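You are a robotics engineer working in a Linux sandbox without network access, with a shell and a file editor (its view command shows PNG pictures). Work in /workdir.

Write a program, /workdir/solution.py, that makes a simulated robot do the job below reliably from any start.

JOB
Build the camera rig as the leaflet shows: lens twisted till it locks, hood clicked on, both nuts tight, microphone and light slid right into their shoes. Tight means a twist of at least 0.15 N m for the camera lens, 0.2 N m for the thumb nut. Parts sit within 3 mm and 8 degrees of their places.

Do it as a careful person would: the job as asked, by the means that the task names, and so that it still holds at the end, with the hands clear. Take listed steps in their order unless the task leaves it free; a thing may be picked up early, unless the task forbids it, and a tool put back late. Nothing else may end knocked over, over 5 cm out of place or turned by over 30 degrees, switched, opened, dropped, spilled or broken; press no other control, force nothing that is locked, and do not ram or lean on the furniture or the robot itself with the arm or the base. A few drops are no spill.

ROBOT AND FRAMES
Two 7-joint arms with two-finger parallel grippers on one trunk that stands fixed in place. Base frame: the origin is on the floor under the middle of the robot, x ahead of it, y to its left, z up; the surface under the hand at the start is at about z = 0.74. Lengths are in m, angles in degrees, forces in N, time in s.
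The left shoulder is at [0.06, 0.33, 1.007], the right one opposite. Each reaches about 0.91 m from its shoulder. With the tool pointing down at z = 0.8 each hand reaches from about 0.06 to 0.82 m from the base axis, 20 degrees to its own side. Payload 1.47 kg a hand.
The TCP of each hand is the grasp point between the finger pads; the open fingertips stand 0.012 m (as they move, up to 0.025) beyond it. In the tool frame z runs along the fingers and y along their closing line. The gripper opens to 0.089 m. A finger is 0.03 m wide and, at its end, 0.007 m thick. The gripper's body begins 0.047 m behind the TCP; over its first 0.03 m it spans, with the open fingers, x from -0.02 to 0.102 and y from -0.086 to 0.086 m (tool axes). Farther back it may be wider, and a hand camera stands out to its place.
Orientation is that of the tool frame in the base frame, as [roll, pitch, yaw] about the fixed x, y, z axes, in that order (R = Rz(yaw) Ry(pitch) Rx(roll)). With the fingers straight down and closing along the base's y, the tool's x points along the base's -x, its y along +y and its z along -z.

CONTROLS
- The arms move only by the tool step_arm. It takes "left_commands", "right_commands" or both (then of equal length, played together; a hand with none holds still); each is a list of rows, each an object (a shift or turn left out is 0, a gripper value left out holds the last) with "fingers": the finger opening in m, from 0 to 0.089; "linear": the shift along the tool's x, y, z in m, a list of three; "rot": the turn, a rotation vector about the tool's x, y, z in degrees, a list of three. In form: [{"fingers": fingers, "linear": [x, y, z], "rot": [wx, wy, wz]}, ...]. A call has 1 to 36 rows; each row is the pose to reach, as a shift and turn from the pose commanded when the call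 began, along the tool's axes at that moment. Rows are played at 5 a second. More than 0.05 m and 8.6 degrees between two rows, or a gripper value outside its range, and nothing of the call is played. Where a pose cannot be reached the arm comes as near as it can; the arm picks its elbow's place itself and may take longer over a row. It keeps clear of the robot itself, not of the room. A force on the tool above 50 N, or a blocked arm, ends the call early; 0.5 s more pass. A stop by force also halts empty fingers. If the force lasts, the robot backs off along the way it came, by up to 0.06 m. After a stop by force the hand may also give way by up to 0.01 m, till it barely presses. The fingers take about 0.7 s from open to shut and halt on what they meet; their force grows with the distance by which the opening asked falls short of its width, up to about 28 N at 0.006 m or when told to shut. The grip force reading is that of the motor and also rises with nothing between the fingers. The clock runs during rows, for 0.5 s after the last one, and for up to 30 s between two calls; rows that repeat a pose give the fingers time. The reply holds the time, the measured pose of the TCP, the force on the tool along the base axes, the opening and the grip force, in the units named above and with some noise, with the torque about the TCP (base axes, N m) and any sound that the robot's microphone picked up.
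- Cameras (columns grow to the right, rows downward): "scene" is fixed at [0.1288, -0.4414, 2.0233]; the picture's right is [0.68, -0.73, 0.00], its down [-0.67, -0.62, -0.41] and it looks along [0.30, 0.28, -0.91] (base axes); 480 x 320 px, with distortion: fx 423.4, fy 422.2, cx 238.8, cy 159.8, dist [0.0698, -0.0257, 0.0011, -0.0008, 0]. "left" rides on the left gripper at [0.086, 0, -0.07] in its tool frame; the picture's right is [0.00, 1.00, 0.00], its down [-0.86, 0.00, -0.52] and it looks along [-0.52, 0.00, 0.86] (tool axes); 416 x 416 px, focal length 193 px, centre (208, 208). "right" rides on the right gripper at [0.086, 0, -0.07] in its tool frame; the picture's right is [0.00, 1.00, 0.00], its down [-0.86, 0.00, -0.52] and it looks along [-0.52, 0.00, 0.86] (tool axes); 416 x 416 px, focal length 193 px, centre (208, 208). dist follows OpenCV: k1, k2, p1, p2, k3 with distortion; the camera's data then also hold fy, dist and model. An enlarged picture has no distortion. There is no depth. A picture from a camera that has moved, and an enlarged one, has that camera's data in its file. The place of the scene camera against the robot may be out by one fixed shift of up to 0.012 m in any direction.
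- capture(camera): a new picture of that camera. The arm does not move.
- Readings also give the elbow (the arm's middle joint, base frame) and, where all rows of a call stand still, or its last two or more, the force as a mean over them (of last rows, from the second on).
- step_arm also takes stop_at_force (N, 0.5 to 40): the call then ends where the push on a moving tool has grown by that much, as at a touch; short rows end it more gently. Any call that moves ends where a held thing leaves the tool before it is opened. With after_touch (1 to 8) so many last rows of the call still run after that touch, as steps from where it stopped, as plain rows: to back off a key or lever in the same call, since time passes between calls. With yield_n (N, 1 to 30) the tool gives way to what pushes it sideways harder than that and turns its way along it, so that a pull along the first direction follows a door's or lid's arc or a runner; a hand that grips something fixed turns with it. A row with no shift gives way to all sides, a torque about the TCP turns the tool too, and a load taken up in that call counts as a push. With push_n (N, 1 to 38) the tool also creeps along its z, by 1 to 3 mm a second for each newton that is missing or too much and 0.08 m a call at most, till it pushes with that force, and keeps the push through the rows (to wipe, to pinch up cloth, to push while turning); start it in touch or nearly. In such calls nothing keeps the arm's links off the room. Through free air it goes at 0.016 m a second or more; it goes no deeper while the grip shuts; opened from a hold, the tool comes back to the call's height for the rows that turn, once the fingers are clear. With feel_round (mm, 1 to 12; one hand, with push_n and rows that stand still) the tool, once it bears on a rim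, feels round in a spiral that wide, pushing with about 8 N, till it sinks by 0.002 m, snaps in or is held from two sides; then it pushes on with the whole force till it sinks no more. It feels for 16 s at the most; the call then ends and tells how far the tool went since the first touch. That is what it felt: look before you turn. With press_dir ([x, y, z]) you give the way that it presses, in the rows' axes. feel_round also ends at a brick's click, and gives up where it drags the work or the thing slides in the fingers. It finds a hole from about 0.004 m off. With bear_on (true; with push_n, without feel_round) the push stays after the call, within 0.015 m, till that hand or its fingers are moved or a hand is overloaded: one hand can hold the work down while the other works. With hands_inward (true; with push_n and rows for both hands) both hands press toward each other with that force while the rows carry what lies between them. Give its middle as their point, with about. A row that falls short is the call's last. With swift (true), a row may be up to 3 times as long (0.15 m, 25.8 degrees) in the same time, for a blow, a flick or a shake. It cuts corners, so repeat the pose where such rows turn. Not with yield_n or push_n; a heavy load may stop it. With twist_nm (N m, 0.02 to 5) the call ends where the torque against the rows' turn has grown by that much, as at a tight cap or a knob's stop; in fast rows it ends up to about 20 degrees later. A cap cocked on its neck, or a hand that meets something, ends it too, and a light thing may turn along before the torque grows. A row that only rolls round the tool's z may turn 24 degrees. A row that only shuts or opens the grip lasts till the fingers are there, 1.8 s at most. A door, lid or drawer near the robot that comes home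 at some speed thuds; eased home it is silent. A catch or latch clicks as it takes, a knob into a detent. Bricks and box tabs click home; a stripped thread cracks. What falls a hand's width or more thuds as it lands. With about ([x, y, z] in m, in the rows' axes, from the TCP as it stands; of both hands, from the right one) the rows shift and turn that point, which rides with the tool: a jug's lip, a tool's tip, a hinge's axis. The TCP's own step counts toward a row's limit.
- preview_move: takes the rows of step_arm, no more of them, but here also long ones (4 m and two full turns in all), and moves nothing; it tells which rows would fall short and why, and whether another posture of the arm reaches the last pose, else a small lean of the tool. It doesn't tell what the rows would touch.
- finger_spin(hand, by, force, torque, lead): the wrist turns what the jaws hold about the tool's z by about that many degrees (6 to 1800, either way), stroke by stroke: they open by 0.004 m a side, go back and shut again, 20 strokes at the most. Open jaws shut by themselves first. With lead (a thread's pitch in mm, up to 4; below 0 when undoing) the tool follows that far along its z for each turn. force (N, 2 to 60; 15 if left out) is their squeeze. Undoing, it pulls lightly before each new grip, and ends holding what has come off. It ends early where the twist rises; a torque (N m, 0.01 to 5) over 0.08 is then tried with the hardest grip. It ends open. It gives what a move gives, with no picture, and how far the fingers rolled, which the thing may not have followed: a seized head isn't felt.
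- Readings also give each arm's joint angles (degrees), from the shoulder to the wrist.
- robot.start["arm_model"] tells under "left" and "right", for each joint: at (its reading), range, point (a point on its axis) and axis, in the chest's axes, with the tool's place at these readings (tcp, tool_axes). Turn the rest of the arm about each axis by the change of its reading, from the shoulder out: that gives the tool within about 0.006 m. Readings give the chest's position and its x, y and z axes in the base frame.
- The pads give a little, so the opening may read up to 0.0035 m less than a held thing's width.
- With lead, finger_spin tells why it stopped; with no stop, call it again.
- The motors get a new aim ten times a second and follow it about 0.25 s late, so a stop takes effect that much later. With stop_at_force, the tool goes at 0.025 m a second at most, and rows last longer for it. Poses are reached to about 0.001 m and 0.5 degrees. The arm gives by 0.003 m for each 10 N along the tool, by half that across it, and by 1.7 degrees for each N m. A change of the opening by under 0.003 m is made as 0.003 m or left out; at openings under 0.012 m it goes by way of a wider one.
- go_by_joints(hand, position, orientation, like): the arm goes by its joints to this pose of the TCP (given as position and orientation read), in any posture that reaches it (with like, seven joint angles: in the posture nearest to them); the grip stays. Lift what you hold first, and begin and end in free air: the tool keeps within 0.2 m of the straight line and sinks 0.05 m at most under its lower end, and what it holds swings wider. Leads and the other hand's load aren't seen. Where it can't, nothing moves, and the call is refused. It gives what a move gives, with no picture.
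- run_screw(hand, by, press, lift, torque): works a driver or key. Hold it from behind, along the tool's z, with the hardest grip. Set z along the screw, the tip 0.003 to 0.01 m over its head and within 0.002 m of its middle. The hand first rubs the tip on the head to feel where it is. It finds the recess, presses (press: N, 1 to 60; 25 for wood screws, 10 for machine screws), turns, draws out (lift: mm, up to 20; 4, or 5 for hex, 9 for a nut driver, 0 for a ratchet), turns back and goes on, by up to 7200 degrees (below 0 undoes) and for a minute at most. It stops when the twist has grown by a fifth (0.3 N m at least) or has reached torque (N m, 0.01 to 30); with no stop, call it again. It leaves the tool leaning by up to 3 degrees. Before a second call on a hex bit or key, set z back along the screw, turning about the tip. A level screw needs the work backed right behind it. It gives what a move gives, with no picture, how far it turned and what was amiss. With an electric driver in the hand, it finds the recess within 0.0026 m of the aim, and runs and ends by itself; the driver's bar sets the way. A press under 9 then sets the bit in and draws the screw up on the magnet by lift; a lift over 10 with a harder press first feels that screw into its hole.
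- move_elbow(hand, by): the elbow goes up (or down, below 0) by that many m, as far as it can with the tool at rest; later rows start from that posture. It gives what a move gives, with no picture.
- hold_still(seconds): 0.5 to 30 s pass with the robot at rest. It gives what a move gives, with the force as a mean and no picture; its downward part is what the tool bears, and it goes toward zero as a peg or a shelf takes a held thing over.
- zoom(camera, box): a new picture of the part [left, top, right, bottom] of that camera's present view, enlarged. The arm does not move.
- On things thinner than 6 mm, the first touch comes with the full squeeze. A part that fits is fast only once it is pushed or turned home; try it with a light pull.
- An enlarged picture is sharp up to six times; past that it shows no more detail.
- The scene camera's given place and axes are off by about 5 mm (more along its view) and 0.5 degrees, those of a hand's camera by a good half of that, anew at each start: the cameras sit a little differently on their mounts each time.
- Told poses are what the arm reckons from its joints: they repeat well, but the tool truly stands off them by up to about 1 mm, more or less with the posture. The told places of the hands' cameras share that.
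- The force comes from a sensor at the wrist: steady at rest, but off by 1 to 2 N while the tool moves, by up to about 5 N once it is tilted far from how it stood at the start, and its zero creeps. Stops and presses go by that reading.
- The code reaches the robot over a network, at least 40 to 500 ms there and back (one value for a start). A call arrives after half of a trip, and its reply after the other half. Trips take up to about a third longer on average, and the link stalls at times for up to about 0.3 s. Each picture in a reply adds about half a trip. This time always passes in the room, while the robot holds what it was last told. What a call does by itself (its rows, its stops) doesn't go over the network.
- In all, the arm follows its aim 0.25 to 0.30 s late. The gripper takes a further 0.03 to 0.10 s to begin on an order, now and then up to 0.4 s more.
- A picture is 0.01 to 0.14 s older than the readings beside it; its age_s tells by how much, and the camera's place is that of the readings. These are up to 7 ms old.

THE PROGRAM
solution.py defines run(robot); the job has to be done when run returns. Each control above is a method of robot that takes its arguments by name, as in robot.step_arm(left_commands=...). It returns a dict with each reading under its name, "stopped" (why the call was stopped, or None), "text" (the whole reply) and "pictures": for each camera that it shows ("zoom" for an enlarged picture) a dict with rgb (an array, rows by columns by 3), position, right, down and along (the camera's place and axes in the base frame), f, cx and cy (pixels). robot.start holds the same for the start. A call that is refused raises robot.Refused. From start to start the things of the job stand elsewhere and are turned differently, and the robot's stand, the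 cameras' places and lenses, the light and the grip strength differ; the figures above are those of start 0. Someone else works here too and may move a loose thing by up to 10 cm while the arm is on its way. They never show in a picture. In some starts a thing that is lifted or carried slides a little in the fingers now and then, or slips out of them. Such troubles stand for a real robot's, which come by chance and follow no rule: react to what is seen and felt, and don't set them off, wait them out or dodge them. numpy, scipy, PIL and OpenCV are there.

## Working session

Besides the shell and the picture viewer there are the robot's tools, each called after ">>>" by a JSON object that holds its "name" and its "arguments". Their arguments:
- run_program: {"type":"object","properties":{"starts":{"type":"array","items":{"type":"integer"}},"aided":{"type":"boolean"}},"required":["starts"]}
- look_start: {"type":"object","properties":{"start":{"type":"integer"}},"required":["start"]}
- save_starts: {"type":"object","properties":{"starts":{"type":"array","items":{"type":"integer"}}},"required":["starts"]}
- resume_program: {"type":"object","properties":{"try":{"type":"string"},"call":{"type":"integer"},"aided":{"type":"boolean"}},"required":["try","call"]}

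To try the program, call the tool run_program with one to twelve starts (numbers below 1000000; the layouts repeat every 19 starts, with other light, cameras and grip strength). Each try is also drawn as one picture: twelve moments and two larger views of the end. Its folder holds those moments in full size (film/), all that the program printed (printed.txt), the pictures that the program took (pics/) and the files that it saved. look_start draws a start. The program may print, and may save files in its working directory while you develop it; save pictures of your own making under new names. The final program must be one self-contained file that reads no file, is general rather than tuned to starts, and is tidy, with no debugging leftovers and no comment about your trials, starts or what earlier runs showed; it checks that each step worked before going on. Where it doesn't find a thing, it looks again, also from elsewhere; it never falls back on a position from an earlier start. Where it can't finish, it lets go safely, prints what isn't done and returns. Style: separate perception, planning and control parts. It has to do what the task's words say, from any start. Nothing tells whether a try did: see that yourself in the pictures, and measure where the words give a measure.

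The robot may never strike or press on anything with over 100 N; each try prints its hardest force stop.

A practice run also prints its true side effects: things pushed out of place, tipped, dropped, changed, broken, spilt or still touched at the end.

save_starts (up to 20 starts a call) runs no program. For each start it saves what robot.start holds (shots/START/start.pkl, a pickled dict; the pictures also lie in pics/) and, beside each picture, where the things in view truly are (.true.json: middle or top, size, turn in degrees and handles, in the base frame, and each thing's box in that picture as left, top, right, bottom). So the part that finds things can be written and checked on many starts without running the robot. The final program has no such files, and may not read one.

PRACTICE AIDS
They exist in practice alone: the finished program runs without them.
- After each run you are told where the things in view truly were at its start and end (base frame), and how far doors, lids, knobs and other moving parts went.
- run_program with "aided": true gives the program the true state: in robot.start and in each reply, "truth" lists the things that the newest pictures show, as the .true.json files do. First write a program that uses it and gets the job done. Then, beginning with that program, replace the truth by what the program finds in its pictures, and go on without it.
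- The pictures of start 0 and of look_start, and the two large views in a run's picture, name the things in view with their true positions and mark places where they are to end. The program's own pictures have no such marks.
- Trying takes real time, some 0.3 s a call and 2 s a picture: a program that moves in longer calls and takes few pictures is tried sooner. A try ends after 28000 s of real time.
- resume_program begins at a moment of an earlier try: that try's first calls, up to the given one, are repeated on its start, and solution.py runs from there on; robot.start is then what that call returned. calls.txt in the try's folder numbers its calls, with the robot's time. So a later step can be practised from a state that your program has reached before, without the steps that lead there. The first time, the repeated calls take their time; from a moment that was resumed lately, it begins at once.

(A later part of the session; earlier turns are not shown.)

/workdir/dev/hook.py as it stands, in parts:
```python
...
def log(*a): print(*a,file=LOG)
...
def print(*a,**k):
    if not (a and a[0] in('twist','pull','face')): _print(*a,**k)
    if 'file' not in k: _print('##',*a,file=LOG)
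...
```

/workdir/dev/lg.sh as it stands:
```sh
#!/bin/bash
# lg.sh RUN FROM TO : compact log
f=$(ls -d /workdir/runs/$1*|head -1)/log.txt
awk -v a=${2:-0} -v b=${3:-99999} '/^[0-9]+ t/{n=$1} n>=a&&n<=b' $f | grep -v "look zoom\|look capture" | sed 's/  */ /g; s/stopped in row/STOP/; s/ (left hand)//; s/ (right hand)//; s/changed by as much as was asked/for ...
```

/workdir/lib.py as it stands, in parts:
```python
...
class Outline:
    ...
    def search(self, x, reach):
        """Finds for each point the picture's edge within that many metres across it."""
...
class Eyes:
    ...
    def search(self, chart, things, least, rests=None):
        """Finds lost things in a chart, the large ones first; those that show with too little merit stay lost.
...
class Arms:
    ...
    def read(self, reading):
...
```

>>> {"name": "run_program", "arguments": {"starts": [43,56,40,44,45,51,41,49], "aided": true}}

```text
start 43: the program ran to its end; ended at 168 s after 68 calls; force stops 0; side effects: none; picture: runs/044_start43/film.png
truly, at the start (base frame, m): rig base middle [0.714, -0.074, 0.793], turned -87.0 degrees; video camera middle [0.522, -0.031, 0.765], turned -98.0 degrees; battery pack middle [0.834, -0.331, 0.765], turned -103.0 degrees; top bar middle [0.835, -0.111, 0.762], turned -93.0 degrees; wooden grip middle [0.612, -0.132, 0.777], turned 6.0 degrees; wooden grip middle [0.619, -0.016, 0.777], turned 92.0 degrees; shotgun microphone middle [0.503, 0.097, 0.758], turned -43.0 degrees; video light middle [0.591, -0.329, 0.77], turned 14.0 degrees; amber filter middle [0.704, -0.303, 0.774], turned -111.0 degrees; camera lens middle [0.546, -0.141, 0.764], turned -92.0 degrees; lens hood middle [0.522, -0.255, 0.751], turned 164.0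 degrees; thumb nut middle [0.585, 0.077, 0.747], turned 48.0 degrees; thumb nut middle [0.58, 0.186, 0.747], turned 171.0 degrees; large sail middle [0.555, -0.458, 0.784], turned -90.0 degrees; filter block middle [0.703, -0.303, 0.749], turned -111.0 degrees; large sail middle [0.555, -0.513, 0.784], turned -90.0 degrees
truly, at the end (base frame, m): rig base middle [0.694, -0.083, 0.793], turned -93.0 degrees; video camera middle [0.522, -0.031, 0.765], turned -98.0 degrees; battery pack middle [0.834, -0.331, 0.765], turned -103.0 degrees; top bar middle [0.835, -0.111, 0.762], turned -93.0 degrees; wooden grip middle [0.612, -0.132, 0.777], turned 6.0 degrees; wooden grip middle [0.619, -0.016, 0.777], turned 92.0 degrees; shotgun microphone middle [0.503, 0.097, 0.758], turned -43.0 degrees; video light middle [0.591, -0.329, 0.77], turned 14.0 degrees; amber filter middle [0.704, -0.303, 0.774], turned -111.0 degrees; camera lens middle [0.546, -0.141, 0.764], turned -92.0 degrees; lens hood middle [0.522, -0.255, 0.751], turned 164.0 degrees; thumb nut middle [0.585, 0.077, 0.747], turned 48.0 degrees; thumb nut middle [0.58, 0.186, 0.747], turned 171.0 degrees; large sail middle [0.555, -0.458, 0.784], turned -90.0 degrees; large sail middle [0.555, -0.513, 0.784], turned -90.0 degrees; large sail middle [0.555, -0.568, 0.784], turned -90.0 degrees
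base: the right hand did not get to its pose (it fell short)
base: there is no place to set the base down
base: there is no place to set the base down
base: there is no place to set the base down
base: there is no place to set the base down
base: there is no place to set the base down
GAVE UP giving up on the base
real 186 cpu 29

start 56: the program ran to its end; ended at 1639 s after 716 calls; force stops 0; side effects: none; picture: runs/044_start56/film.png
truly, at the start (base frame, m): rig base middle [0.679, -0.043, 0.793], turned -84.0 degrees; video camera middle [0.532, 0.03, 0.765], turned -104.0 degrees; battery pack middle [0.472, -0.259, 0.765], turned 46.0 degrees; top bar middle [0.793, 0.034, 0.762], turned -90.0 degrees; wooden grip middle [0.657, -0.215, 0.777], turned -153.0 degrees; wooden grip middle [0.763, 0.197, 0.777], turned 77.0 degrees; shotgun microphone middle [0.468, 0.165, 0.758], turned 56.0 degrees; video light middle [0.551, -0.308, 0.77], turned 63.0 degrees; amber filter middle [0.77, -0.243, 0.774], turned -76.0 degrees; camera lens middle [0.433, 0.047, 0.764], turned 153.0 degrees; lens hood middle [0.54, -0.114, 0.751], turned -69.0 degrees; thumb nut middle [0.693, 0.191, 0.747], turned 80.0 degrees; thumb nut middle [0.574, 0.14, 0.747], turned 71.0 degrees; large sail middle [0.505, -0.408, 0.784], turned -90.0 degrees
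truly, at the end (base frame, m): rig base middle [0.684, -0.043, 0.793], turned -85.0 degrees; video camera middle [0.664, -0.045, 0.787], turned -85.0 degrees; battery pack middle [0.716, -0.04, 0.778], turned 95.0 degrees; top bar middle [0.666, -0.044, 0.835], turned -85.0 degrees; wooden grip middle [0.677, -0.153, 0.79], turned -149.0 degrees; wooden grip middle [0.657, 0.062, 0.79], turned 53.0 degrees; shotgun microphone middle [0.669, 0.004, 0.854], turned -84.0 degrees; video light middle [0.682, -0.091, 0.866], turned -84.0 degrees; amber filter middle [0.675, -0.092, 0.883], turned -84.0 degrees; camera lens middle [0.621, -0.049, 0.786], turned 95.0 degrees; lens hood middle [0.592, -0.051, 0.786], turned -85.0 degrees; thumb nut middle [0.657, 0.063, 0.843], turned -106.0 degrees; thumb nut middle [0.677, -0.152, 0.843], turned 54.0 degrees; large sail middle [0.505, -0.408, 0.784], turned -90.0 degrees; large sail middle [0.505, -0.463, 0.784], turned -90.0 degrees; large sail middle [0.505, -0.518, 0.784], turned -90.0 degrees
bar: the bar is not all the way in
left nut: the left nut did not go into its place
BUILT
real 1916 cpu 267

start 40: the program ran to its end; ended at 1699 s after 748 calls; force stops 0; side effects: none; picture: runs/044_start40/film.png
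truly, at the start (base frame, m): rig base middle [0.6, -0.029, 0.793], turned 88.0 degrees; video camera middle [0.417, 0.074, 0.765], turned -174.0 degrees; battery pack middle [0.477, -0.161, 0.765], turned 2.0 degrees; top bar middle [0.747, -0.1, 0.762], turned -91.0 degrees; wooden grip middle [0.35, 0.155, 0.777], turned 114.0 degrees; wooden grip middle [0.459, 0.164, 0.777], turned 64.0 degrees; shotgun microphone middle [0.373, 0.242, 0.758], turned 6.0 degrees; video light middle [0.5, -0.214, 0.77], turned 17.0 degrees; amber filter middle [0.577, -0.246, 0.774], turned -98.0 degrees; camera lens middle [0.398, -0.024, 0.764], turned 0.0 degrees; lens hood middle [0.377, -0.228, 0.751], turned 44.0 degrees; thumb nut middle [0.543, 0.177, 0.747], turned -97.0 degrees; thumb nut middle [0.6, 0.153, 0.747], turned -100.0 degrees; filter block middle [0.576, -0.246, 0.749], turned -98.0 degrees; large sail middle [0.455, -0.358, 0.784], turned -90.0 degrees; large sail middle [0.455, -0.413, 0.784], turned -90.0 degrees
truly, at the end (base frame, m): rig base middle [0.594, -0.027, 0.793], turned -89.0 degrees; video camera middle [0.574, -0.028, 0.787], turned -89.0 degrees; battery pack middle [0.627, -0.026, 0.778], turned 91.0 degrees; top bar middle [0.577, -0.027, 0.835], turned -89.0 degrees; wooden grip middle [0.579, -0.135, 0.79], turned 109.0 degrees; wooden grip middle [0.574, 0.081, 0.79], turned 65.0 degrees; shotgun microphone middle [0.583, 0.022, 0.854], turned -89.0 degrees; video light middle [0.589, -0.075, 0.866], turned -88.0 degrees; amber filter middle [0.583, -0.076, 0.883], turned -88.0 degrees; camera lens middle [0.53, -0.029, 0.786], turned 91.0 degrees; lens hood middle [0.502, -0.029, 0.786], turned 91.0 degrees; thumb nut middle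 [0.575, 0.081, 0.843], turned -102.0 degrees; thumb nut middle [0.579, -0.135, 0.843], turned 123.0 degrees; large sail middle [0.455, -0.413, 0.784], turned -90.0 degrees; large sail middle [0.455, -0.468, 0.784], turned -90.0 degrees; large sail middle [0.455, -0.358, 0.784], turned -90.0 degrees
left nut: the left nut did not go into its place
left nut: the left nut did not go into its place
BUILT
real 2001 cpu 258

start 44: the program ran to its end; ended at 1325 s after 527 calls; force stops 0; side effects: none; picture: runs/044_start44/film.png
truly, at the start (base frame, m): rig base middle [0.681, -0.04, 0.793], turned -92.0 degrees; video camera middle [0.512, 0.035, 0.765], turned 153.0 degrees; battery pack middle [0.412, -0.228, 0.765], turned -108.0 degrees; top bar middle [0.795, -0.034, 0.762], turned -95.0 degrees; wooden grip middle [0.584, -0.059, 0.777], turned 115.0 degrees; wooden grip middle [0.778, 0.134, 0.777], turned -165.0 degrees; shotgun microphone middle [0.432, 0.177, 0.758], turned -78.0 degrees; video light middle [0.585, -0.301, 0.77], turned -65.0 degrees; amber filter middle [0.696, -0.315, 0.774], turned -102.0 degrees; camera lens middle [0.49, -0.084, 0.764], turned -87.0 degrees; lens hood middle [0.562, -0.17, 0.751], turned -38.0 degrees; thumb nut middle [0.679, 0.182, 0.747], turned -78.0 degrees; thumb nut middle [0.544, 0.15, 0.747], turned 52.0 degrees; large sail middle [0.505, -0.409, 0.784], turned -90.0 degrees
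truly, at the end (base frame, m): rig base middle [0.685, -0.042, 0.793], turned -94.0 degrees; video camera middle [0.665, -0.04, 0.787], turned -94.0 degrees; battery pack middle [0.718, -0.044, 0.778], turned -93.0 degrees; top bar middle [0.668, -0.041, 0.835], turned -94.0 degrees; wooden grip middle [0.662, -0.149, 0.79], turned 113.0 degrees; wooden grip middle [0.675, 0.066, 0.79], turned -169.0 degrees; shotgun microphone middle [0.679, 0.007, 0.854], turned -94.0 degrees; video light middle [0.676, -0.089, 0.866], turned -93.0 degrees; amber filter middle [0.67, -0.089, 0.883], turned -93.0 degrees; camera lens middle [0.621, -0.037, 0.786], turned 86.0 degrees; lens hood middle [0.593, -0.036, 0.786], turned -94.0 degrees; thumb nut middle [0.675, 0.067, 0.843], turned -101.0 degrees; thumb nut middle [0.661, -0.149, 0.843], turned 28.0 degrees; large sail middle [0.505, -0.409, 0.784], turned -90.0 degrees; large sail middle [0.505, -0.464, 0.784], turned -90.0 degrees; large sail middle [0.505, -0.519, 0.784], turned -90.0 degrees
BUILT
real 1568 cpu 229

start 45: the program ran to its end; ended at 1502 s after 539 calls; force stops 0; side effects: none; picture: runs/044_start45/film.png
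truly, at the start (base frame, m): rig base middle [0.638, -0.125, 0.793], turned -90.0 degrees; video camera middle [0.404, -0.024, 0.765], turned -117.0 degrees; battery pack middle [0.523, -0.117, 0.765], turned 146.0 degrees; top bar middle [0.745, -0.01, 0.762], turned -92.0 degrees; wooden grip middle [0.4, 0.144, 0.777], turned -146.0 degrees; wooden grip middle [0.574, 0.108, 0.777], turned 152.0 degrees; shotgun microphone middle [0.397, 0.086, 0.758], turned 97.0 degrees; video light middle [0.479, -0.316, 0.77], turned -80.0 degrees; amber filter middle [0.559, -0.317, 0.774], turned -58.0 degrees; camera lens middle [0.437, -0.139, 0.764], turned 157.0 degrees; lens hood middle [0.39, -0.346, 0.751], turned 59.0 degrees; thumb nut middle [0.518, 0.05, 0.747], turned 87.0 degrees; thumb nut middle [0.499, 0.152, 0.747], turned -71.0 degrees; large sail middle [0.455, -0.459, 0.784], turned -90.0 degrees; filter block middle [0.558, -0.317, 0.749], turned -58.0 degrees
truly, at the end (base frame, m): rig base middle [0.64, -0.126, 0.793], turned -90.0 degrees; video camera middle [0.619, -0.126, 0.787], turned -90.0 degrees; battery pack middle [0.672, -0.127, 0.778], turned 90.0 degrees; top bar middle [0.623, -0.126, 0.835], turned -90.0 degrees; wooden grip middle [0.623, -0.018, 0.79], turned -147.0 degrees; wooden grip middle [0.622, -0.235, 0.79], turned -179.0 degrees; shotgun microphone middle [0.63, -0.078, 0.854], turned -91.0 degrees; video light middle [0.633, -0.174, 0.866], turned -90.0 degrees; amber filter middle [0.627, -0.174, 0.883], turned -90.0 degrees; camera lens middle [0.575, -0.125, 0.786], turned 90.0 degrees; lens hood middle [0.546, -0.125, 0.786], turned -90.0 degrees; thumb nut middle [0.622, -0.234, 0.843], turned 67.0 degrees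; thumb nut middle [0.623, -0.018, 0.843], turned -92.0 degrees; large sail middle [0.455, -0.459, 0.784], turned -90.0 degrees; large sail middle [0.455, -0.514, 0.784], turned -90.0 degrees; large sail middle [0.455, -0.569, 0.784], turned -90.0 degrees
hood: the hood is not where it was
BUILT
real 1763 cpu 238

start 51: the program ran to its end; ended at 1499 s after 623 calls; force stops 0; side effects: none; picture: runs/044_start51/film.png
truly, at the start (base frame, m): rig base middle [0.667, -0.11, 0.793], turned -90.0 degrees; video camera middle [0.442, -0.02, 0.765], turned -91.0 degrees; battery pack middle [0.766, -0.238, 0.765], turned 104.0 degrees; top bar middle [0.791, -0.048, 0.762], turned -87.0 degrees; wooden grip middle [0.715, 0.128, 0.777], turned 78.0 degrees; wooden grip middle [0.566, 0.019, 0.777], turned -65.0 degrees; shotgun microphone middle [0.488, 0.08, 0.758], turned -75.0 degrees; video light middle [0.56, -0.282, 0.77], turned -52.0 degrees; amber filter middle [0.726, -0.358, 0.774], turned -79.0 degrees; camera lens middle [0.532, -0.12, 0.764], turned 50.0 degrees; lens hood middle [0.438, -0.212, 0.751], turned 11.0 degrees; thumb nut middle [0.656, 0.057, 0.747], turned -2.0 degrees; thumb nut middle [0.597, 0.134, 0.747], turned 96.0 degrees
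truly, at the end (base frame, m): rig base middle [0.672, -0.111, 0.793], turned -91.0 degrees; video camera middle [0.652, -0.11, 0.787], turned -91.0 degrees; battery pack middle [0.704, -0.111, 0.778], turned -90.0 degrees; top bar middle [0.655, -0.111, 0.835], turned -90.0 degrees; wooden grip middle [0.656, -0.003, 0.79], turned 81.0 degrees; wooden grip middle [0.654, -0.218, 0.79], turned -96.0 degrees; shotgun microphone middle [0.663, -0.063, 0.854], turned -90.0 degrees; video light middle [0.665, -0.159, 0.866], turned -91.0 degrees; amber filter middle [0.659, -0.159, 0.883], turned -91.0 degrees; camera lens middle [0.608, -0.11, 0.786], turned 89.0 degrees; lens hood middle [0.579, -0.109, 0.786], turned -91.0 degrees; thumb nut middle [0.654, -0.219, 0.843], turned -89.0 degrees; thumb nut middle [0.656, -0.003, 0.843], turned 64.0 degrees; large sail middle [0.505, -0.459, 0.784], turned -90.0 degrees; large sail middle [0.505, -0.514, 0.784], turned -90.0 degrees; large sail middle [0.505, -0.569, 0.784], turned -90.0 degrees
lens: the lens did not catch in its mount
lens: the lens did not catch in its mount
BUILT
real 1822 cpu 291

start 41: the program ran to its end; ended at 1381 s after 531 calls; force stops 0; side effects: none; picture: runs/044_start41/film.png
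truly, at the start (base frame, m): rig base middle [0.633, -0.103, 0.793], turned -89.0 degrees; video camera middle [0.433, -0.026, 0.765], turned -86.0 degrees; battery pack middle [0.358, -0.105, 0.765], turned 98.0 degrees; top bar middle [0.746, -0.085, 0.762], turned -92.0 degrees; wooden grip middle [0.52, -0.055, 0.777], turned -128.0 degrees; wooden grip middle [0.518, -0.166, 0.777], turned -87.0 degrees; shotgun microphone middle [0.42, 0.099, 0.758], turned -31.0 degrees; video light middle [0.532, -0.321, 0.77], turned -65.0 degrees; amber filter middle [0.667, -0.345, 0.774], turned -114.0 degrees; camera lens middle [0.439, -0.146, 0.764], turned -6.0 degrees; lens hood middle [0.417, -0.27, 0.751], turned 27.0 degrees; thumb nut middle [0.56, 0.088, 0.747], turned -96.0 degrees; thumb nut middle [0.505, 0.146, 0.747], turned 156.0 degrees; large sail middle [0.455, -0.459, 0.784], turned -90.0 degrees
truly, at the end (base frame, m): rig base middle [0.634, -0.103, 0.793], turned -91.0 degrees; video camera middle [0.613, -0.102, 0.787], turned -91.0 degrees; battery pack middle [0.666, -0.103, 0.778], turned 89.0 degrees; top bar middle [0.616, -0.102, 0.835], turned -91.0 degrees; wooden grip middle [0.616, -0.211, 0.79], turned -128.0 degrees; wooden grip middle [0.619, 0.005, 0.79], turned -89.0 degrees; shotgun microphone middle [0.624, -0.054, 0.854], turned -91.0 degrees; video light middle [0.627, -0.15, 0.866], turned -91.0 degrees; amber filter middle [0.621, -0.151, 0.883], turned -91.0 degrees; camera lens middle [0.569, -0.102, 0.786], turned -91.0 degrees; lens hood middle [0.541, -0.102, 0.786], turned -91.0 degrees; thumb nut middle [0.615, -0.211, 0.843], turned -150.0 degrees; thumb nut middle [0.618, 0.005, 0.843], turned -155.0 degrees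; large sail middle [0.455, -0.459, 0.784], turned -90.0 degrees; large sail middle [0.455, -0.514, 0.784], turned -90.0 degrees; large sail middle [0.455, -0.569, 0.784], turned -90.0 degrees
BUILT
real 1624 cpu 259

start 49: the program ran to its end; ended at 1630 s after 632 calls; force stops 0; side effects: none; picture: runs/044_start49/film.png
truly, at the start (base frame, m): rig base middle [0.678, -0.219, 0.793], turned -91.0 degrees; video camera middle [0.477, -0.108, 0.765], turned -77.0 degrees; battery pack middle [0.778, -0.425, 0.765], turned -21.0 degrees; top bar middle [0.785, -0.213, 0.762], turned -95.0 degrees; wooden grip middle [0.572, -0.131, 0.777], turned -20.0 degrees; wooden grip middle [0.55, -0.23, 0.777], turned 12.0 degrees; shotgun microphone middle [0.455, 0.014, 0.758], turned 138.0 degrees; video light middle [0.48, -0.419, 0.77], turned -148.0 degrees; amber filter middle [0.688, -0.458, 0.774], turned -126.0 degrees; camera lens middle [0.449, -0.231, 0.764], turned 115.0 degrees; lens hood middle [0.492, -0.334, 0.751], turned 168.0 degrees; thumb nut middle [0.69, 0.017, 0.747], turned -115.0 degrees; thumb nut middle [0.627, 0.012, 0.747], turned 86.0 degrees
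truly, at the end (base frame, m): rig base middle [0.681, -0.221, 0.793], turned -91.0 degrees; video camera middle [0.66, -0.22, 0.787], turned -91.0 degrees; battery pack middle [0.713, -0.221, 0.778], turned 89.0 degrees; top bar middle [0.664, -0.22, 0.835], turned -91.0 degrees; wooden grip middle [0.662, -0.328, 0.79], turned -37.0 degrees; wooden grip middle [0.666, -0.112, 0.79], turned 11.0 degrees; shotgun microphone middle [0.672, -0.172, 0.854], turned -91.0 degrees; video light middle [0.674, -0.268, 0.866], turned -90.0 degrees; amber filter middle [0.667, -0.267, 0.883], turned -90.0 degrees; camera lens middle [0.616, -0.219, 0.786], turned 89.0 degrees; lens hood middle [0.588, -0.219, 0.786], turned 89.0 degrees; thumb nut middle [0.665, -0.112, 0.843], turned -135.0 degrees; thumb nut middle [0.662, -0.328, 0.843], turned 63.0 degrees; large sail middle [0.505, -0.558, 0.784], turned -90.0 degrees; large sail middle [0.505, -0.613, 0.784], turned -90.0 degrees; large sail middle [0.505, -0.668, 0.784], turned -90.0 degrees
right grip: the right grip does not show in the fingers
right grip: the right grip does not show in the fingers
BUILT
real 1925 cpu 249
```

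```bash
cd /workdir; W=220 dev/lg.sh 044_start43 44 70 | head -50
```

```text
44 t96 calibrate>travel>swing go_by_joints l [ 637.9 -10.6 1000.5] F[ 0.7 -0.1 0.4] g88.8 
46 t99 calibrate>travel>swing go_by_joints l [642.9 23.3 999.7] F[0.5 0. 0.5] g88.8 
 find bar 0.67 (array([ 834.31, -110.71, 754.17]), -93, np.float64(1.0))
 find camera 0.57 (array([520.97, -30.47, 740.28]), -98, np.float64(1.0))
 find light 0.69 (array([ 590.29, -329.14, 739.6 ]), 14, np.float64(1.0))
 find microphone 0.71 (array([502.97, 97.04, 739.83]), -43, np.float64(1.0))
 find battery 0.64 (array([ 833.47, -330.56, 739.8 ]), 77, np.float64(1.0))
 find filter 0.49 (array([ 702.66, -303.32, 744.17]), 69, np.float64(1.0))
 find left grip 0.82 (array([ 612.08, -131.58, 739.77]), 0, np.float64(1.0))
 find right grip 0.82 (array([619.05, -15.79, 739.97]), 0, np.float64(1.0))
 find lens 0.51 (array([ 545.44, -140.68, 739.44]), 0, np.float64(1.0))
 find hood 0.62 (array([ 521.12, -254.39, 739.59]), 0, np.float64(1.0))
 find left nut 0.90 (array([585.18, 76.71, 740.06]), 0, np.float64(1.0))
 find right nut 0.65 (array([580.07, 186.1 , 740.07]), 0, np.float64(1.0))
STATE 0 call 47
 plan base [('right', 'tilt 8', 'tcp', array([ 0. , 28.43, 31.69]), 'gap 88'), ('right', 'tilt 8', 'tcp', array([ 0. , 28.43, 31.69]), 'gap 86')] False
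48 t117 cpu13.7 park>travel>swing go_by_joints l [ 329.9 421. 1099.9] F[0.7 0. 0.9] g88.8 
49 t120 enter>travel>swing go_by_joints r [693.3 -88.4 999.8] F[0.2 0. 0.1] g88.8 
50 t123 pick>enter>glide r [730. -73.6 856. ] F[0.1 0.2 0.2] g88.8 
 locate base moved 0.3 mm 0.1 deg [0.8, 0.24] err[-0.2 0.3 1.3] 
52 t128 cpu1.4 bring>pick>glide r [736. -73.3 811.6] F[-0.1 0. 0.1] g88.8 
 locate base moved 0.2 mm 0.1 deg [0.82, 0.23] err[-0.2 0.3 1.2] 
54 t133 cpu1.4 pick>close_in>touch {'saf': 6} r [741.9 -72.9 772.4] F[0.2 0.1 0.3] g88.8 
55 t135 pick>grip>set_fingers r [741.7 -72.5 772.5] F[0.16 0.23 0.48] g76.8 
56 t137 bring>pick>glide r [742.3 -72.5 802. ] F[ 0. 0.1 -7.4] g76.8 
 STALE base in hand [5.39 0.49 7.65] tilt 10
 locate_held base moved 8.1 mm 10.3 deg [0.87] err[-0.4 0.5 0.3] 
 low way [802, 802, 808, 814, 814] turn 10
 preview right hand would fall short: row 3, 4, 5, 6 (row 3: the arm is stretched; short by 0.008 m and 4.0 degrees; no clear posture reaches the last pose fro
 NO LOW WAY after 1
59 t142 carry>travel>rise r [ 704.3 -86.2 1000.1] F[ 0.2 0.2 -7.6] g76.8 
60 t144 carry>travel>swing go_by_joints r [ 695.1 -68.4 1000.1] F[-0.1 0.1 -8.2] g76.8 
61 t147 set_down>carry>glide r [723.3 -56.7 850. ] F[ 0.2 0. -8.3] g76.8 ['right hand out of reach, approached as far as the arm can: row 9 (row 9: the arm is stretched; short by 0.019 m and 1.0 degrees)']
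62 t148 set_down>carry>glide r [723.2 -57.5 848.1] F[ 0. 0.1 -7.6] g76.8 ['right hand out of reach, approached as far as the arm can: row 1 (row 1: the arm is stretched; short by 0.017 m and 1.0 degrees)']
## base: the right hand did not get to its pose (it fell short)
63 t152 work>recover>rise r [ 649.3 -87.7 1000. ] F[-0.2 -0.1 -8.1] g76.8 
 plan base None None
## base: there is no place to set the base down
## base: there is no place to set the base down
 plan base None None
## base: there is no place to set the base down
 plan base None None
## base: there is no place to set the base down
## base: there is no place to set the base down
## GAVE UP giving up on the base
64 t157 leave>put_down>touch {'saf': 6} r [649.7 -87.4 918.4] F[ 0.9 -0.5 -5.4] g76.8 STOP 19: force 
65 t160 put_down>let_go>set_fingers r [649.3 -87.5 918. ] F[-0.04 0. -0.42] g85.7 
66 t163 let_go>back_off>glide r [649.6 -86.9 978. ] F[0.1 0. 0.3] g85.7 
67 t165 park>travel>rise r [ 649.7 -87.2 1000.7] F[-0.1 0.2 0.7] g85.7 
68 t167 park>travel>swing go_by_joints r [ 329.8 -419.5 1099.7] F[0.2 0. 0.6] g85.7 
```

```bash
cd /workdir; for r in 044_start56 044_start40 044_start51 044_start49; do echo == $r; grep -n '^##\|^STATE' runs/$r/log.txt | cut -c1-80 | tr '\n' ';'; echo; done
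```

```text
== 044_start56
61:STATE 1 call 47;100:STATE 2 call 74;158:STATE 3 call 117;182:STATE 4 call 135;243:STATE 5 call 184;318:STATE 6 call 245;364:STATE 7 call 278;404:STATE 8 call 305;450:## bar: the bar is not all the way in;468:STATE 9 call 352;574:## left nut: the left nut did not go into its place;681:STATE 10 call 545;747:STATE 11 call 599;796:STATE 12 call 636;844:STATE 13 call 671;902:STATE 14 call 715;904:## BUILT;905:## real 1916 cpu 267;
== 044_start40
61:STATE 0 call 47;89:STATE 1 call 66;134:STATE 2 call 99;214:STATE 3 call 163;215:STATE 4 call 163;284:STATE 5 call 217;350:STATE 6 call 269;395:STATE 7 call 302;438:STATE 8 call 333;482:STATE 9 call 365;587:## left nut: the left nut did not go into its place;691:## left nut: the left nut did not go into its place;750:STATE 10 call 600;794:STATE 11 call 632;841:STATE 12 call 667;889:STATE 13 call 703;946:STATE 14 call 746;948:## BUILT;949:## real 2001 cpu 258;
== 044_start51
61:STATE 1 call 47;101:STATE 2 call 75;160:STATE 3 call 119;184:STATE 4 call 137;232:## lens: the lens did not catch in its mount;265:## lens: the lens did not catch in its mount;340:STATE 5 call 254;407:STATE 6 call 307;451:STATE 7 call 339;495:STATE 8 call 371;538:STATE 9 call 402;604:STATE 10 call 456;654:STATE 11 call 494;714:STATE 12 call 542;760:STATE 13 call 576;819:STATE 14 call 621;821:## BUILT;822:## real 1822 cpu 291;
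== 044_start49
61:STATE 1 call 47;101:STATE 2 call 75;169:STATE 3 call 128;193:STATE 4 call 146;256:STATE 5 call 197;332:STATE 6 call 256;375:STATE 7 call 287;401:## right grip: the right grip does not show in the fingers;406:## right grip: the right grip does not show in the fingers;460:STATE 8 call 344;504:STATE 9 call 376;588:STATE 10 call 442;675:STATE 11 call 517;722:STATE 12 call 552;770:STATE 13 call 588;827:STATE 14 call 631;829:## BUILT;830:## real 1925 cpu 249;
```

```bash
cd /workdir; W=200 dev/lg.sh 044_start40 48 66 | head -30; grep -h "locate_held base" runs/04*/log.txt runs/03*/log.txt | cut -c1-100
```

```text
48 t99 cpu14.0 enter>travel>swing go_by_joints l [571. -29.2 999.3] F[ 0. -0.2 0. ] g88.8 
49 t101 pick>enter>glide l [571.3 -29.3 854.2] F[ 0.4 0. -0.2] g88.8 
 locate base moved 1.5 mm 0.0 deg [0.85, 0.25] err[-0.2 -1.2 -0.2] 
51 t105 cpu1.1 bring>pick>glide l [569.1 -28.9 808.6] F[ 0.4 -0.2 0. ] g88.8 
 locate base moved 0.5 mm 0.1 deg [0.85, 0.26] err[-0.5 -1.3 -0.4] 
53 t109 cpu1.2 pick>close_in>touch {'saf': 6} l [569.5 -28.8 768. ] F[ 0.2 -0.2 0.1] g88.8 
54 t110 pick>grip>set_fingers l [569.7 -28.7 769.4] F[-0.31 1.73 2.17] g76.7 
55 t112 bring>pick>glide l [569.1 -29.8 797.9] F[ 0.1 -0.1 -8.2] g76.7 
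 locate_held base moved 1.5 mm 2.1 deg [0.87] err[-0.6 -0.9 -0.7] 
 low way [799, 859, 835, 810, 810] turn 180
 preview left hand would fall short: row 2, 3, 4, 5, 6 (row 2: joint 7 at its end (1 is at the shoulder); short by 0.013 m and 30.0 degrees; another posture of
 low way [799, 819, 845, 870, 810] turn 180
 preview left hand would fall short: row 3, 4, 5, 6 (row 3: joint 7 at its end (1 is at the shoulder); short by 0.019 m and 125.0 degrees; another posture of t
 NO LOW WAY after 2
59 t116 carry>travel>rise l [569.3 -29.4 999.3] F[ 0. -0.2 -7.9] g76.7 
60 t120 carry>travel>swing go_by_joints l [ 599.2 -10.4 1000.1] F[ 0.1 -0.1 -7.9] g76.7 
61 t124 set_down>carry>glide l [631.7 -32.4 811.3] F[ 0.3 -0.1 -7.9] g76.7 
62 t127 place_base>set_down>touch {'saf': np.float64(10.9)} l [633.8 -31.9 772.2] F[ 0.5 -0.2 -4.3] g76.7 STOP 13: force 
63 t128 set_down>let_go>set_fingers l [633.9 -31.9 772.4] F[ 0.11 -0.03 -0.78] g86.1 
64 t130 let_go>back_off>glide l [636.5 -31.8 831.9] F[ 0.2 -0.1 -0.2] g86.1 
65 t131 let_go>back_off>glide l [633.8 -32. 832.4] F[ 0.1 -0.1 -0.2] g86.1 
 locate base moved 2.0 mm 0.1 deg [0.76, 0.25] err[-1.3 -0.7 -0.4] 
STATE 1 call 66
 plan battery [('left', 'tilt 0', 'tcp', array([ 0. , 0. , 50.92]), 'gap 40'), ('left', 'tilt 0', 'tcp', array([ 0. , 0. , 50.92]), 'gap 31')] False
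       locate_held base moved 4.4 mm 5.6 deg [0.87] err[1.  0.9 1.4] 
       locate_held base moved 1.7 mm 1.8 deg [0.87] err[ 0.5  0.2 -0.9] 
       locate_held base moved 1.5 mm 2.1 deg [0.87] err[-0.6 -0.9 -0.7] 
       locate_held base moved 8.1 mm 10.3 deg [0.87] err[-0.4  0.5  0.3] 
       locate_held base moved 5.9 mm 7.1 deg [0.81] err[ 1.   0.3 -1.6]
       locate_held base moved 5.4 mm 6.9 deg [0.79] err[ 0.9  0.8 -0.6]
       locate_held base moved 3.4 mm 4.4 deg [0.84] err[0.4 0.6 0.3]
       locate_held base moved 1.8 mm 1.8 deg [0.82] err[ 0.   0.7 -0.8]
       locate_held base moved 1.3 mm 1.1 deg [0.83] err[-1.6 -0.6 -1.6]
```

```bash
cd /workdir; sed -n 468,600p runs/044_start56/log.txt | grep -v 'look zoom\|tap_in>settle\|tap_in>glide' | sed 's/  */ /g; s/stopped in row/STOP/; s/ (left hand): changed by as much as was asked//' | cut -c1-150 | head -50
```

```text
STATE 9 call 352
 plan left nut [('left', 'tilt 0', 'tcp', array([ 0. , 0. , 28.27]), 'gap 45'), ('left', 'tilt 0', 'tcp', array([ 0. , 0. , 28.27]), 'gap 36')] False
353 t723 cpu3.0 park>travel>rise r [630.8 -63.8 999.9] F[0. 0.2 0.4] g59.2 
354 t726 park>travel>swing go_by_joints r [ 330.8 -419.9 1100.3] F[ 0.1 0.4 -0.1] g59.2 
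355 t729 enter>travel>swing go_by_joints l [ 693.9 191.5 1000.2] F[-0.1 0.3 0.1] g59.5 
356 t733 pick>enter>glide l [694. 191.4 853.5] F[0.1 0.4 0.3] g45.0 
 locate left nut moved 0.8 mm 0.0 deg [0.98] err[ 0.4 0.4 -0.5] 
358 t735 bring>pick>glide l [693.7 191.5 808.3] F[0.1 0.2 0.4] g45.0 
 locate left nut moved 0.8 mm 0.0 deg [0.97] err[ 0.2 0.3 -1.3] 
360 t738 pick>close_in>touch {'stop_at_force': 6} l [693.5 191.3 766.9] F[0.2 0.6 0.6] g45.0 
361 t740 pick>grip>set_fingers l [693.5 191.3 767. ] F[0.25 0.57 0.54] g25.1 
362 t741 bring>pick>glide l [693.1 191.2 797.3] F[0.3 0. 0.2] g25.1 
 locate_held left nut moved 1.3 mm 0.6 deg [0.97] err[-0.1 -0.1 -1.4] 
 low way [797, 797, 869, 941, 901] turn 6
 preview every row is in reach
365 t745 lined_up>carry>glide l [656.5 62.1 901.7] F[0.3 0.5 0. ] g25.1 
366 t748 enter>travel>swing go_by_joints r [ 525.3 -11. 1000. ] F[-1.3 3.6 1.1] g59.2 
367 t750 post_watch>enter>glide r [525.7 -11.2 985.6] F[-1.8 3.5 1.4] g88.3 
 locate_rig base moved 1.7 mm 0.2 deg [0.68] err[-0.9 -0.5 -1.2] 
 locate_held left nut moved 0.1 mm 0.1 deg [0.81] err[ 0.1 0.7 -1.8] 
370 t758 cpu6.7 screw_on>lined_up>glide l [657.2 63.8 902.1] F[-0.1 0.3 0. ] g25.1 
371 t762 screw_on>lined_up>touch {'stop_at_force': 4} l [656.9 63.4 876.7] F[0.1 0. 0.5] g25.1 
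 locate_rig base moved 2.1 mm 0.2 deg [0.8] err[-0.8 1.4 -1.6] 
 locate_held left nut moved 0.8 mm 0.5 deg [0.76] err[ 1. 0.3 -1.4] 
374 t768 cpu4.9 screw_on>lined_up>settle l [655.7 65.6 876.9] F[-0.1 0. 0.3] g25.1 
375 t769 screw_on>lined_up>settle l [655.8 65.4 875.8] F[0.1 0.2 0.3] g25.1 
376 t770 screw_on>lined_up>settle l [656.6 65. 876.6] F[-0.1 0.3 0.2] g25.1 
378 t773 screw_on>tap_in>touch {'stop_at_force': 4} l [656.2 65.3 874. ] F[-0.2 0.4 0.8] g25.1 STOP 6 
381 t777 screw_on>tap_in>touch {'stop_at_force': 4} l [657.4 64.6 873.9] F[-0.1 0.1 1. ] g25.1 STOP 6 
384 t780 screw_on>tap_in>touch {'stop_at_force': 4} l [656.2 66.7 874. ] F[-0.2 0.3 0.6] g25.1 STOP 6 
387 t784 screw_on>tap_in>touch {'stop_at_force': 4} l [656. 64.3 874.1] F[-0.3 0.4 0.9] g25.1 STOP 6 
390 t788 screw_on>tap_in>touch {'stop_at_force': 4} l [658.1 65.5 874.1] F[0.1 0.2 0.8] g25.1 STOP 6 
395 t795 screw_on>tap_in>touch {'stop_at_force': 4} l [655.2 65.1 873.9] F[-0.1 0.6 0.9] g25.1 STOP 7 
400 t801 screw_on>tap_in>touch {'stop_at_force': 4} l [657.6 64.8 873.9] F[-0.1 0.2 1. ] g25.1 STOP 6 
404 t806 screw_on>tap_in>touch {'stop_at_force': 4} l [656.8 66.3 873.9] F[0. 0.2 1. ] g25.1 STOP 6 
409 t812 screw_on>tap_in>touch {'stop_at_force': 4} l [654.6 64.2 874.2] F[-0.1 0.2 1.1] g25.1 STOP 6 
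414 t818 screw_on>tap_in>touch {'stop_at_force': 4} l [657.9 65.1 873.8] F[-0.3 0.2 0.8] g25.1 STOP 7 
419 t824 screw_on>tap_in>touch {'stop_at_force': 4} l [655.5 66.6 873.9] F[0. 0.4 0.9] g25.1 STOP 6 
424 t830 screw_on>tap_in>touch {'stop_at_force': 4} l [655.7 62.8 873.9] F[0.1 0.5 1.2] g25.1 STOP 6 
429 t836 screw_on>tap_in>touch {'stop_at_force': 4} l [657.7 66.8 873.8] F[-0.2 0.3 0.9] g25.1 STOP 6 
434 t842 screw_on>tap_in>touch {'stop_at_force': 4} l [654.4 65.2 873.8] F[0.2 0.2 1.2] g25.1 STOP 6 
439 t848 screw_on>tap_in>touch {'stop_at_force': 4} l [657.6 62.4 873.1] F[-0.3 -0.3 0.7] g25.1 STOP 7 
444 t854 screw_on>tap_in>touch {'stop_at_force': 4} l [656.7 67.4 874. ] F[0. 0.5 1.3] g25.1 STOP 6 
447 t858 lined_up><genexpr>>touch {'stop_at_force': 4} l [655.7 65.4 876.9] F[-0.1 0.4 0.1] g25.1 
448 t860 lined_up><genexpr>>touch {'stop_at_force': 4} l [655.6 65.9 902.2] F[0.1 0.4 0. ] g25.1 
## left nut: the left nut did not go into its place
449 t862 work>recover>rise l [ 654.4 66. 1000.8] F[-0.1 0.1 0. ] g25.1 
450 t864 work>recover>rise r [525.3 -11.3 999.8] F[-1.7 3.5 1.1] g88.3 
 plan left nut [('left', 'tilt 1', 'tcp', array([ 0.17, 1.53, 28.07]), 'gap 34')] False
 locate_held left nut moved 0.6 mm 0.4 deg [0.95] err[ 0.1 0.2 -1.1] 
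```

```bash
cd /workdir; f(){ sed -n $2 runs/$1/log.txt | grep -v 'look zoom\|>settle\|tap_in>glide\|travel\|preview\|low way\|<genexpr>' | sed 's/  */ /g; s/stopped in row/STOP/; s/ (left hand): changed by as much as was asked//; s/{.stop_at_force.: 4}//' | cut -c1-120; }; f 044_start56 600,680p | awk '/tap_in>touch/{printf "%s %s %s; ", $5,$6,$7; next} {print}'; echo ======; f 044_start40 490,750p | awk '/tap_in>touch/{printf "%s %s %s; ", $5,$6,$7; next} {print}' | grep -v "pick>\|enter>"
```

```text
[656.8 64.9 874.1]; [657.8 64.4 873.9]; [655.2 66.3 873.8]; [655.6 63.8 873.9]; [656.8 65.3 874.; [655.2 65.5 874.; [656.6 63.7 873.9]; [656.6 66.4 874.1]; [655.1 63.8 873.9]; [658.1 64.7 874.; [654.4 67.1 873.9]; [655.5 63.5 873.9]; [657.8 66.8 873.9]; [654.3 65.4 873.7]; [657. 62.3 870.2]; 537 t977 screw_on>relax>nudge l [657.3 62.7 872.5] F[-1.39 -1.08 0.68] g24.8 
538 t979 screw_on>relax>nudge l [657.3 62.6 872.4] F[-0.8 -0.7 0.31] g24.8 
539 t980 screw_on>relax>nudge l [656.7 62. 872.5] F[-0.26 0.47 0.26] g24.8 
543 t1152 screw_on>back_off>glide l [657.4 61.8 922.2] F[-0.4 0.4 0. ] g38.4 
 locate_rig base moved 1.1 mm 0.1 deg [0.79] err[-0.6 2. -1.9] 
 locate_seated left nut moved 0.5 mm 0.6 deg [0.66] err[-0.4 1.8 -3.6] [-0.19 0.55 0.6 ]
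======
 locate left nut moved 0.3 mm 0.0 deg [0.93] err[-0.2 -0.8 -0.6] 
 locate_held left nut moved 1.0 mm 0.2 deg [0.97] err[-1. -1.2 -1.6] 
378 t790 lined_up>carry>glide l [580.7 79. 903.6] F[ 0.3 -0.6 0. ] g26.7 
 locate_rig base moved 2.8 mm 0.2 deg [0.81] err[-0.8 -0.8 -1. ] 
 locate_held left nut moved 1.8 mm 0.5 deg [0.91] err[-0.4 -0.1 0.1] 
383 t800 cpu3.8 screw_on>lined_up>glide l [577.6 78.1 900.5] F[ 0.8 -0.6 -0.2] g26.7 
384 t803 screw_on>lined_up>touch  l [577.6 77.9 875.2] F[ 1. -0.3 0.2] g26.7 
 locate_rig base moved 0.3 mm 0.1 deg [0.83] err[-0.6 -0.8 -0.8] 
 locate_held left nut moved 0.5 mm 1.1 deg [0.88] err[-0.1 -0.2 0.2] 
[578. 78.5 874.2]; [578.8 77.2 874.4]; [576.9 79.8 874.4]; [577.2 77.6 874.3]; [579.4 78.7 874.3]; [575.9 79.3 874.5]; [578.3 76.8 874.3]; [579.3 80.4 870.7]; [576. 78.3 874.2]; [579.7 77.5 874.3]; [577.2 80.2 870.7]; [577.4 77.4 874.3]; [579.2 79.6 874.4]; [575.9 78.5 874.4]; [579.3 77.1 874.6]; [578.2 80.1 873.7]; ## left nut: the left nut did not go into its place
461 t893 work>recover>rise l [578.8 79.3 999.8] F[ 0.8 -0.9 -0.4] g25.9 
462 t894 work>recover>rise r [ 428.3 50.3 1000.3] F[ 1.7 -0.4 -1.4] g87.5 
 plan left nut [('left', 'tilt 2', 'tcp', array([-1.36, -0.59, 26.77]), 'gap 35')] False
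 locate_held left nut moved 0.9 mm 0.2 deg [1.0] err[-0.3 -0.3 -0.3] 
466 t900 lined_up>carry>glide l [578.6 79.6 901.3] F[ 1.12 -0.94 -0.1 ] g25.9 
 locate_rig base moved 1.5 mm 0.6 deg [0.81] err[-1.1 -1.6 -1. ] 
 locate_held left nut moved 0.9 mm 0.6 deg [0.98] err[ 0.2 -0.7 -0.1] 
471 t909 cpu3.1 screw_on>lined_up>glide l [576.1 79.6 900.4] F[ 0.6 -1. -0.3] g25.9 
472 t911 screw_on>lined_up>touch  l [576.3 78.9 875.1] F[ 0.4 -0.6 -0.2] g25.9 
 locate_rig base moved 0.2 mm 0.1 deg [0.83] err[-1. -1.5 -0.8] 
 locate_held left nut moved 0.3 mm 0.9 deg [0.9] err[-0.4 -0.4 -0.5] 
[576. 78.7 874.1]; [576.6 78.4 874.2]; [575.3 79.7 874.2]; [574.8 77.1 874.2]; [576.7 78.7 874.1]; [574.3 79.7 874.1]; [575.8 77.3 874.2]; [577.3 80.6 870.5]; [574.1 77.9 874.2]; [577.4 77.7 874.1]; [575.3 80.6 873.1]; [575.5 76.2 874.2]; [577.1 79.3 874.1]; [573.6 78.6 874.3]; [577.7 76.7 874.1]; [575.7 80.7 873.4]; ## left nut: the left nut did not go into its place
557 t1013 work>recover>rise l [ 574.4 78.8 1000.1] F[ 0.6 -0.4 -0.3] g24.8 
558 t1014 work>recover>rise r [ 427.3 49.7 1000.1] F[ 1.5 -0.8 -1. ] g87.5 
 locate_held left nut moved 0.8 mm 0.2 deg [1.0] err[-0.4 -1. -0.9] 
562 t1023 set_down>carry>glide l [395. -19.1 807. ] F[ 0.41 -0.72 -0.41] g24.8 
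563 t1026 set_aside>set_down>touch {'stop_at_force': np.float64(3.41)} l [395.3 -19.3 767.3] F[ 0.2 -0.3 0.5] g24.8 STOP
564 t1027 set_down>let_go>set_fingers l [395.2 -19.3 767.3] F[ 0.5 -0.58 -0.08] g35.1 
565 t1029 let_go>back_off>glide l [397.9 -17.2 826.7] F[ 0.4 -0.7 -0.1] g35.1 
 locate left nut moved 3.1 mm 0.0 deg [0.95] err[-0.6 -0.5 -0.4] 
 plan left nut [('right', 'tilt 0', 'tcp', array([ 0. , 0. , 28.27]), 'gap 45'), ('right', 'tilt 0', 'tcp', array([ 0. ,
 locate left nut moved 2.1 mm 0.0 deg [0.95] err[ 1.4 -0.9 0.1] 
 locate left nut moved 0.2 mm 0.0 deg [0.9] err[ 1.4 -0.9 0.3] 
 locate_held left nut moved 1.1 mm 0.2 deg [1.0] err[ 0.9 -1.5 -0.1] 
579 t1056 lined_up>carry>glide r [576.6 79.2 902.7] F[ 0.3 -0.4 0.1] g26.7 
 locate_rig base moved 1.8 mm 0.8 deg [0.84] err[ 2.2 -1.5 0.6] 
 locate_held left nut moved 0.2 mm 0.4 deg [0.93] err[ 1.1 -1. -0.1] 
584 t1065 cpu3.5 screw_on>lined_up>glide r [576.8 79. 903.9] F[-0.1 -0.4 -0.1] g26.7 
585 t1067 screw_on>lined_up>touch  r [576.7 79.4 879.2] F[ 0.2 -0.6 0.3] g26.7 
 locate_rig base moved 0.3 mm 0.1 deg [0.83] err[ 2.1 -1.4 0.8] 
 locate_held left nut moved 0.2 mm 0.4 deg [0.94] err[ 1.2 -1.7 -0.6] 
[576. 79.5 872.2]; 598 t1232 screw_on>back_off>glide r [572.5 81.1 924.5] F[ 0.4 -0.6 -0.2] g38.3 
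 locate_rig base moved 0.9 mm 0.2 deg [0.8] err[ 0.4 -1.5 0.2] 
 locate_seated left nut moved 0.5 mm 0.7 deg [0.81] err[ 1.3 -2.2 -1.1] [0.15 0.43 0.75]
STATE 10 call 600
```

```bash
cd /workdir; grep -h "feel_round" runs/0*/log.txt | grep -i "screw\|nut" | sed 's/  */ /g' | cut -c1-330 | tail -12; echo; for r in runs/0[34]*; do [ -f $r/log.txt ] && grep -E 'screw_on>tap_in>touch|screw_on>spin|did not go' $r/log.txt | awk -v r=${r#runs/} '/tap_in>touch/{n++; next} n{printf "%s:%d%s ", r, n, /did not/?"X":""; n=0}'; done
```

```text
342 t656 screw_on>slide_home>press {'push_n': 8, 'feel_round': 3} r [612. 3.4 868.9] F[ 0.41 -0.88 7.54] g26.8 stopped in row 5 (right hand): it sank and bears again, or is held from two sides ['the right tool went since the first touch: [-0.003, 0.0007, -0.0042]']
379 t881 screw_on>slide_home>press {'push_n': 8, 'feel_round': 3} r [ 594.8 -212.2 869.6] F[ 0.99 -0.53 7.5 ] g24.8 ['the right tool went since the first touch: [-0.0026, -0.002, -0.0007]']
412 t950 screw_on>slide_home>press {'push_n': 8, 'feel_round': 3} l [ 576.9 -120.3 872.1] F[-0.69 0.97 6.71] g24.8 stopped in row 5 (left hand): it sank and bears again, or is held from two sides ['the left tool went since the first touch: [-0.0048, -0.0008, -0.0002]']
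415 t962 screw_on>slide_home>press {'push_n': 8, 'feel_round': 3} l [ 576.7 -120.1 872. ] F[-0.61 0.57 6.86] g24.8 stopped in row 5 (left hand): it sank and bears again, or is held from two sides ['the left tool went since the first touch: [-0.0027, -0.0004, -0.0038]']
381 t742 screw_on>slide_home>press {'push_n': 8, 'feel_round': 3} l [655. -1.7 871.2] F[1.58 0.14 7.26] g26.0 ['the left tool went since the first touch: [-0.0051, 0.0022, -0.0053]']
436 t996 screw_on>slide_home>press {'push_n': 8, 'feel_round': 3} r [ 651.6 -217.5 872.8] F[ 0.12 -1.87 6.97] g24.7 stopped in row 5 (right hand): it sank and bears again, or is held from two sides ['the right tool went since the first touch: [-0.0012, -0.0006, 0.0002]']
373 t722 screw_on>slide_home>press {'push_n': 8, 'feel_round': 3} r [610. 2.4 871.8] F[-1.78 -1.36 7.39] g24.8 stopped in row 5 (right hand): it sank and bears again, or is held from two sides ['the right tool went since the first touch: [-0.0003, -0.0002, -0.0028]']
325 t630 screw_on>slide_home>press {'push_n': 8, 'feel_round': 3} l [610.8 -4.5 870. ] F[-0.93 1.01 7.04] g26.8 stopped in row 5 (left hand): it sank and bears again, or is held from two sides ['the left tool went since the first touch: [0.0017, -0.0008, -0.004]']
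353 t667 screw_on>slide_home>press {'push_n': 8, 'feel_round': 3} r [616.5 4.8 870.6] F[-0.72 -0.05 7.99] g26.8 stopped in row 5 (right hand): it sank and bears again, or is held from two sides ['the right tool went since the first touch: [0.002, -0.0018, -0.0039]']
358 t710 screw_on>slide_home>press {'push_n': 8, 'feel_round': 3} r [ 613.5 -125.2 869.4] F[ 0.47 -0.36 6.99] g26.7 stopped in row 5 (right hand): it sank and bears again, or is held from two sides ['the right tool went since the first touch: [-0.0002, 0.0004, -0.0008]']
395 t939 screw_on>slide_home>press {'push_n': 8, 'feel_round': 3} r [ 595.4 -341. 870.5] F[-0.35 0.1 7.26] g24.9 stopped in row 5 (right hand): it sank and bears again, or is held from two sides ['the right tool went since the first touch: [-0.0015, -0.0015, -0.0032]']
398 t947 screw_on>slide_home>press {'push_n': 8, 'feel_round': 3} r [ 594.1 -341.6 869.5] F[-2.34 -0.87 7.23] g24.9 stopped in row 5 (right hand): it sank and bears again, or is held from two sides ['the right tool went since the first touch: [-0.0004, -0.0002, -0.003]']

044_start40:16X 044_start40:16X 044_start56:16X 
```

```bash
cd /workdir; python3 - <<'E'
import glob,re
for d in sorted(glob.glob('runs/03[5-9]*')+glob.glob('runs/04*')):
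    try: L=open(d+'/log.txt').read().split('\n')
    except: continue
    seq=[];seat=None
    for l in L:
        m=re.search(r'([lr]) \[ *(\S+) +(\S+) +([\d.]+) *\]',l)
        if 'screw_on>lined_up>settle' in l and m: ref=[float(m.group(k)) for k in (2,3,4)]; seq=[]
        if 'screw_on>tap_in>touch' in l: seq.append([float(m.group(k)) for k in (2,3,4)])
        if seq and ('finger_spin' in l or l.startswith('##')):
            z=[s[2]-ref[2]+15 for s in seq]
            print(d[5:],m and m.group(1),len(seq),'rim %.1f'%max(z[:-1]) if len(z)>1 else '','in %.1f'%min(z),'aside %.1f %.1f'%(seq[-1][0]-ref[0],seq[-1][1]-ref[1]),'X' if l.startswith('##') else ''); seq=[]
E
```

```text
041_start0 r 1  in 7.9 aside -1.0 -0.8 
041_start0 r 4 rim 11.2 in 7.5 aside -0.5 -0.5 
041_start16 r 4 rim 11.4 in 7.5 aside -1.0 -1.4 
041_start16 r 4 rim 11.2 in 7.4 aside -0.5 -2.0 
041_start17 r 1  in 6.8 aside 0.6 -0.8 
041_start17 r 10 rim 12.7 in 8.7 aside 2.4 1.0 
042_start20 r 1  in 10.5 aside -11.8 185.8 
042_start27 r 1  in 10.3 aside 0.0 198.7 
042_start27 r 9 rim 14.1 in 10.3 aside -21.4 -16.1 
043_start21 l 1  in 7.8 aside 0.2 -0.1 
043_start21 r 1  in 8.0 aside 1.2 -0.3 
043_start25 l 3 rim 10.4 in 7.0 aside -0.9 0.3 
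043_start25 r 7 rim 12.1 in 8.3 aside 0.9 -1.9 
043_start26 r 4 rim 11.3 in 7.4 aside -0.8 -0.8 
043_start26 r 2 rim 11.2 in 8.6 aside -0.1 -0.8 
043_start32 l 6 rim 11.5 in 7.9 aside -0.8 0.3 
043_start32 r 4 rim 12.7 in 9.2 aside -1.2 -1.3 
043_start33 r 1  in 2.0 aside -0.2 0.5 
043_start34 r 4 rim 10.5 in 2.4 aside -0.9 -0.7 
043_start37 l 4 rim 11.9 in 8.0 aside -0.7 -0.3 
043_start37 r 1  in 7.0 aside 0.6 0.4 
044_start40 None 16 rim 13.8 in 9.9 aside 0.4 1.8 X
044_start40 None 16 rim 13.0 in 9.2 aside 0.1 2.2 X
044_start40 r 1  in 8.1 aside 0.3 0.0 
044_start40 l 1  in 8.1 aside 0.5 -0.7 
044_start41 r 1  in 8.1 aside 0.5 -0.3 
044_start41 r 1  in 8.2 aside -0.3 -0.6 
044_start44 l 1  in 7.5 aside -0.5 1.3 
044_start44 r 3 rim 11.3 in 7.5 aside 0.6 0.5 
044_start45 r 4 rim 10.5 in 6.9 aside -0.5 -1.2 
044_start45 r 1  in 7.5 aside -0.3 -0.2 
044_start49 r 4 rim 10.1 in 6.4 aside -2.0 -1.3 
044_start49 r 9 rim 11.0 in 7.1 aside -1.7 -1.4 
044_start51 l 6 rim 10.7 in 7.0 aside -1.0 0.5 
044_start51 r 1  in 7.6 aside -0.4 0.5 
044_start56 None 16 rim 12.6 in 11.5 aside 0.1 2.4 X
044_start56 l 15 rim 12.2 in 8.3 aside 1.2 -3.2 
044_start56 r 5 rim 12.6 in 8.7 aside 1.7 -0.4 
```

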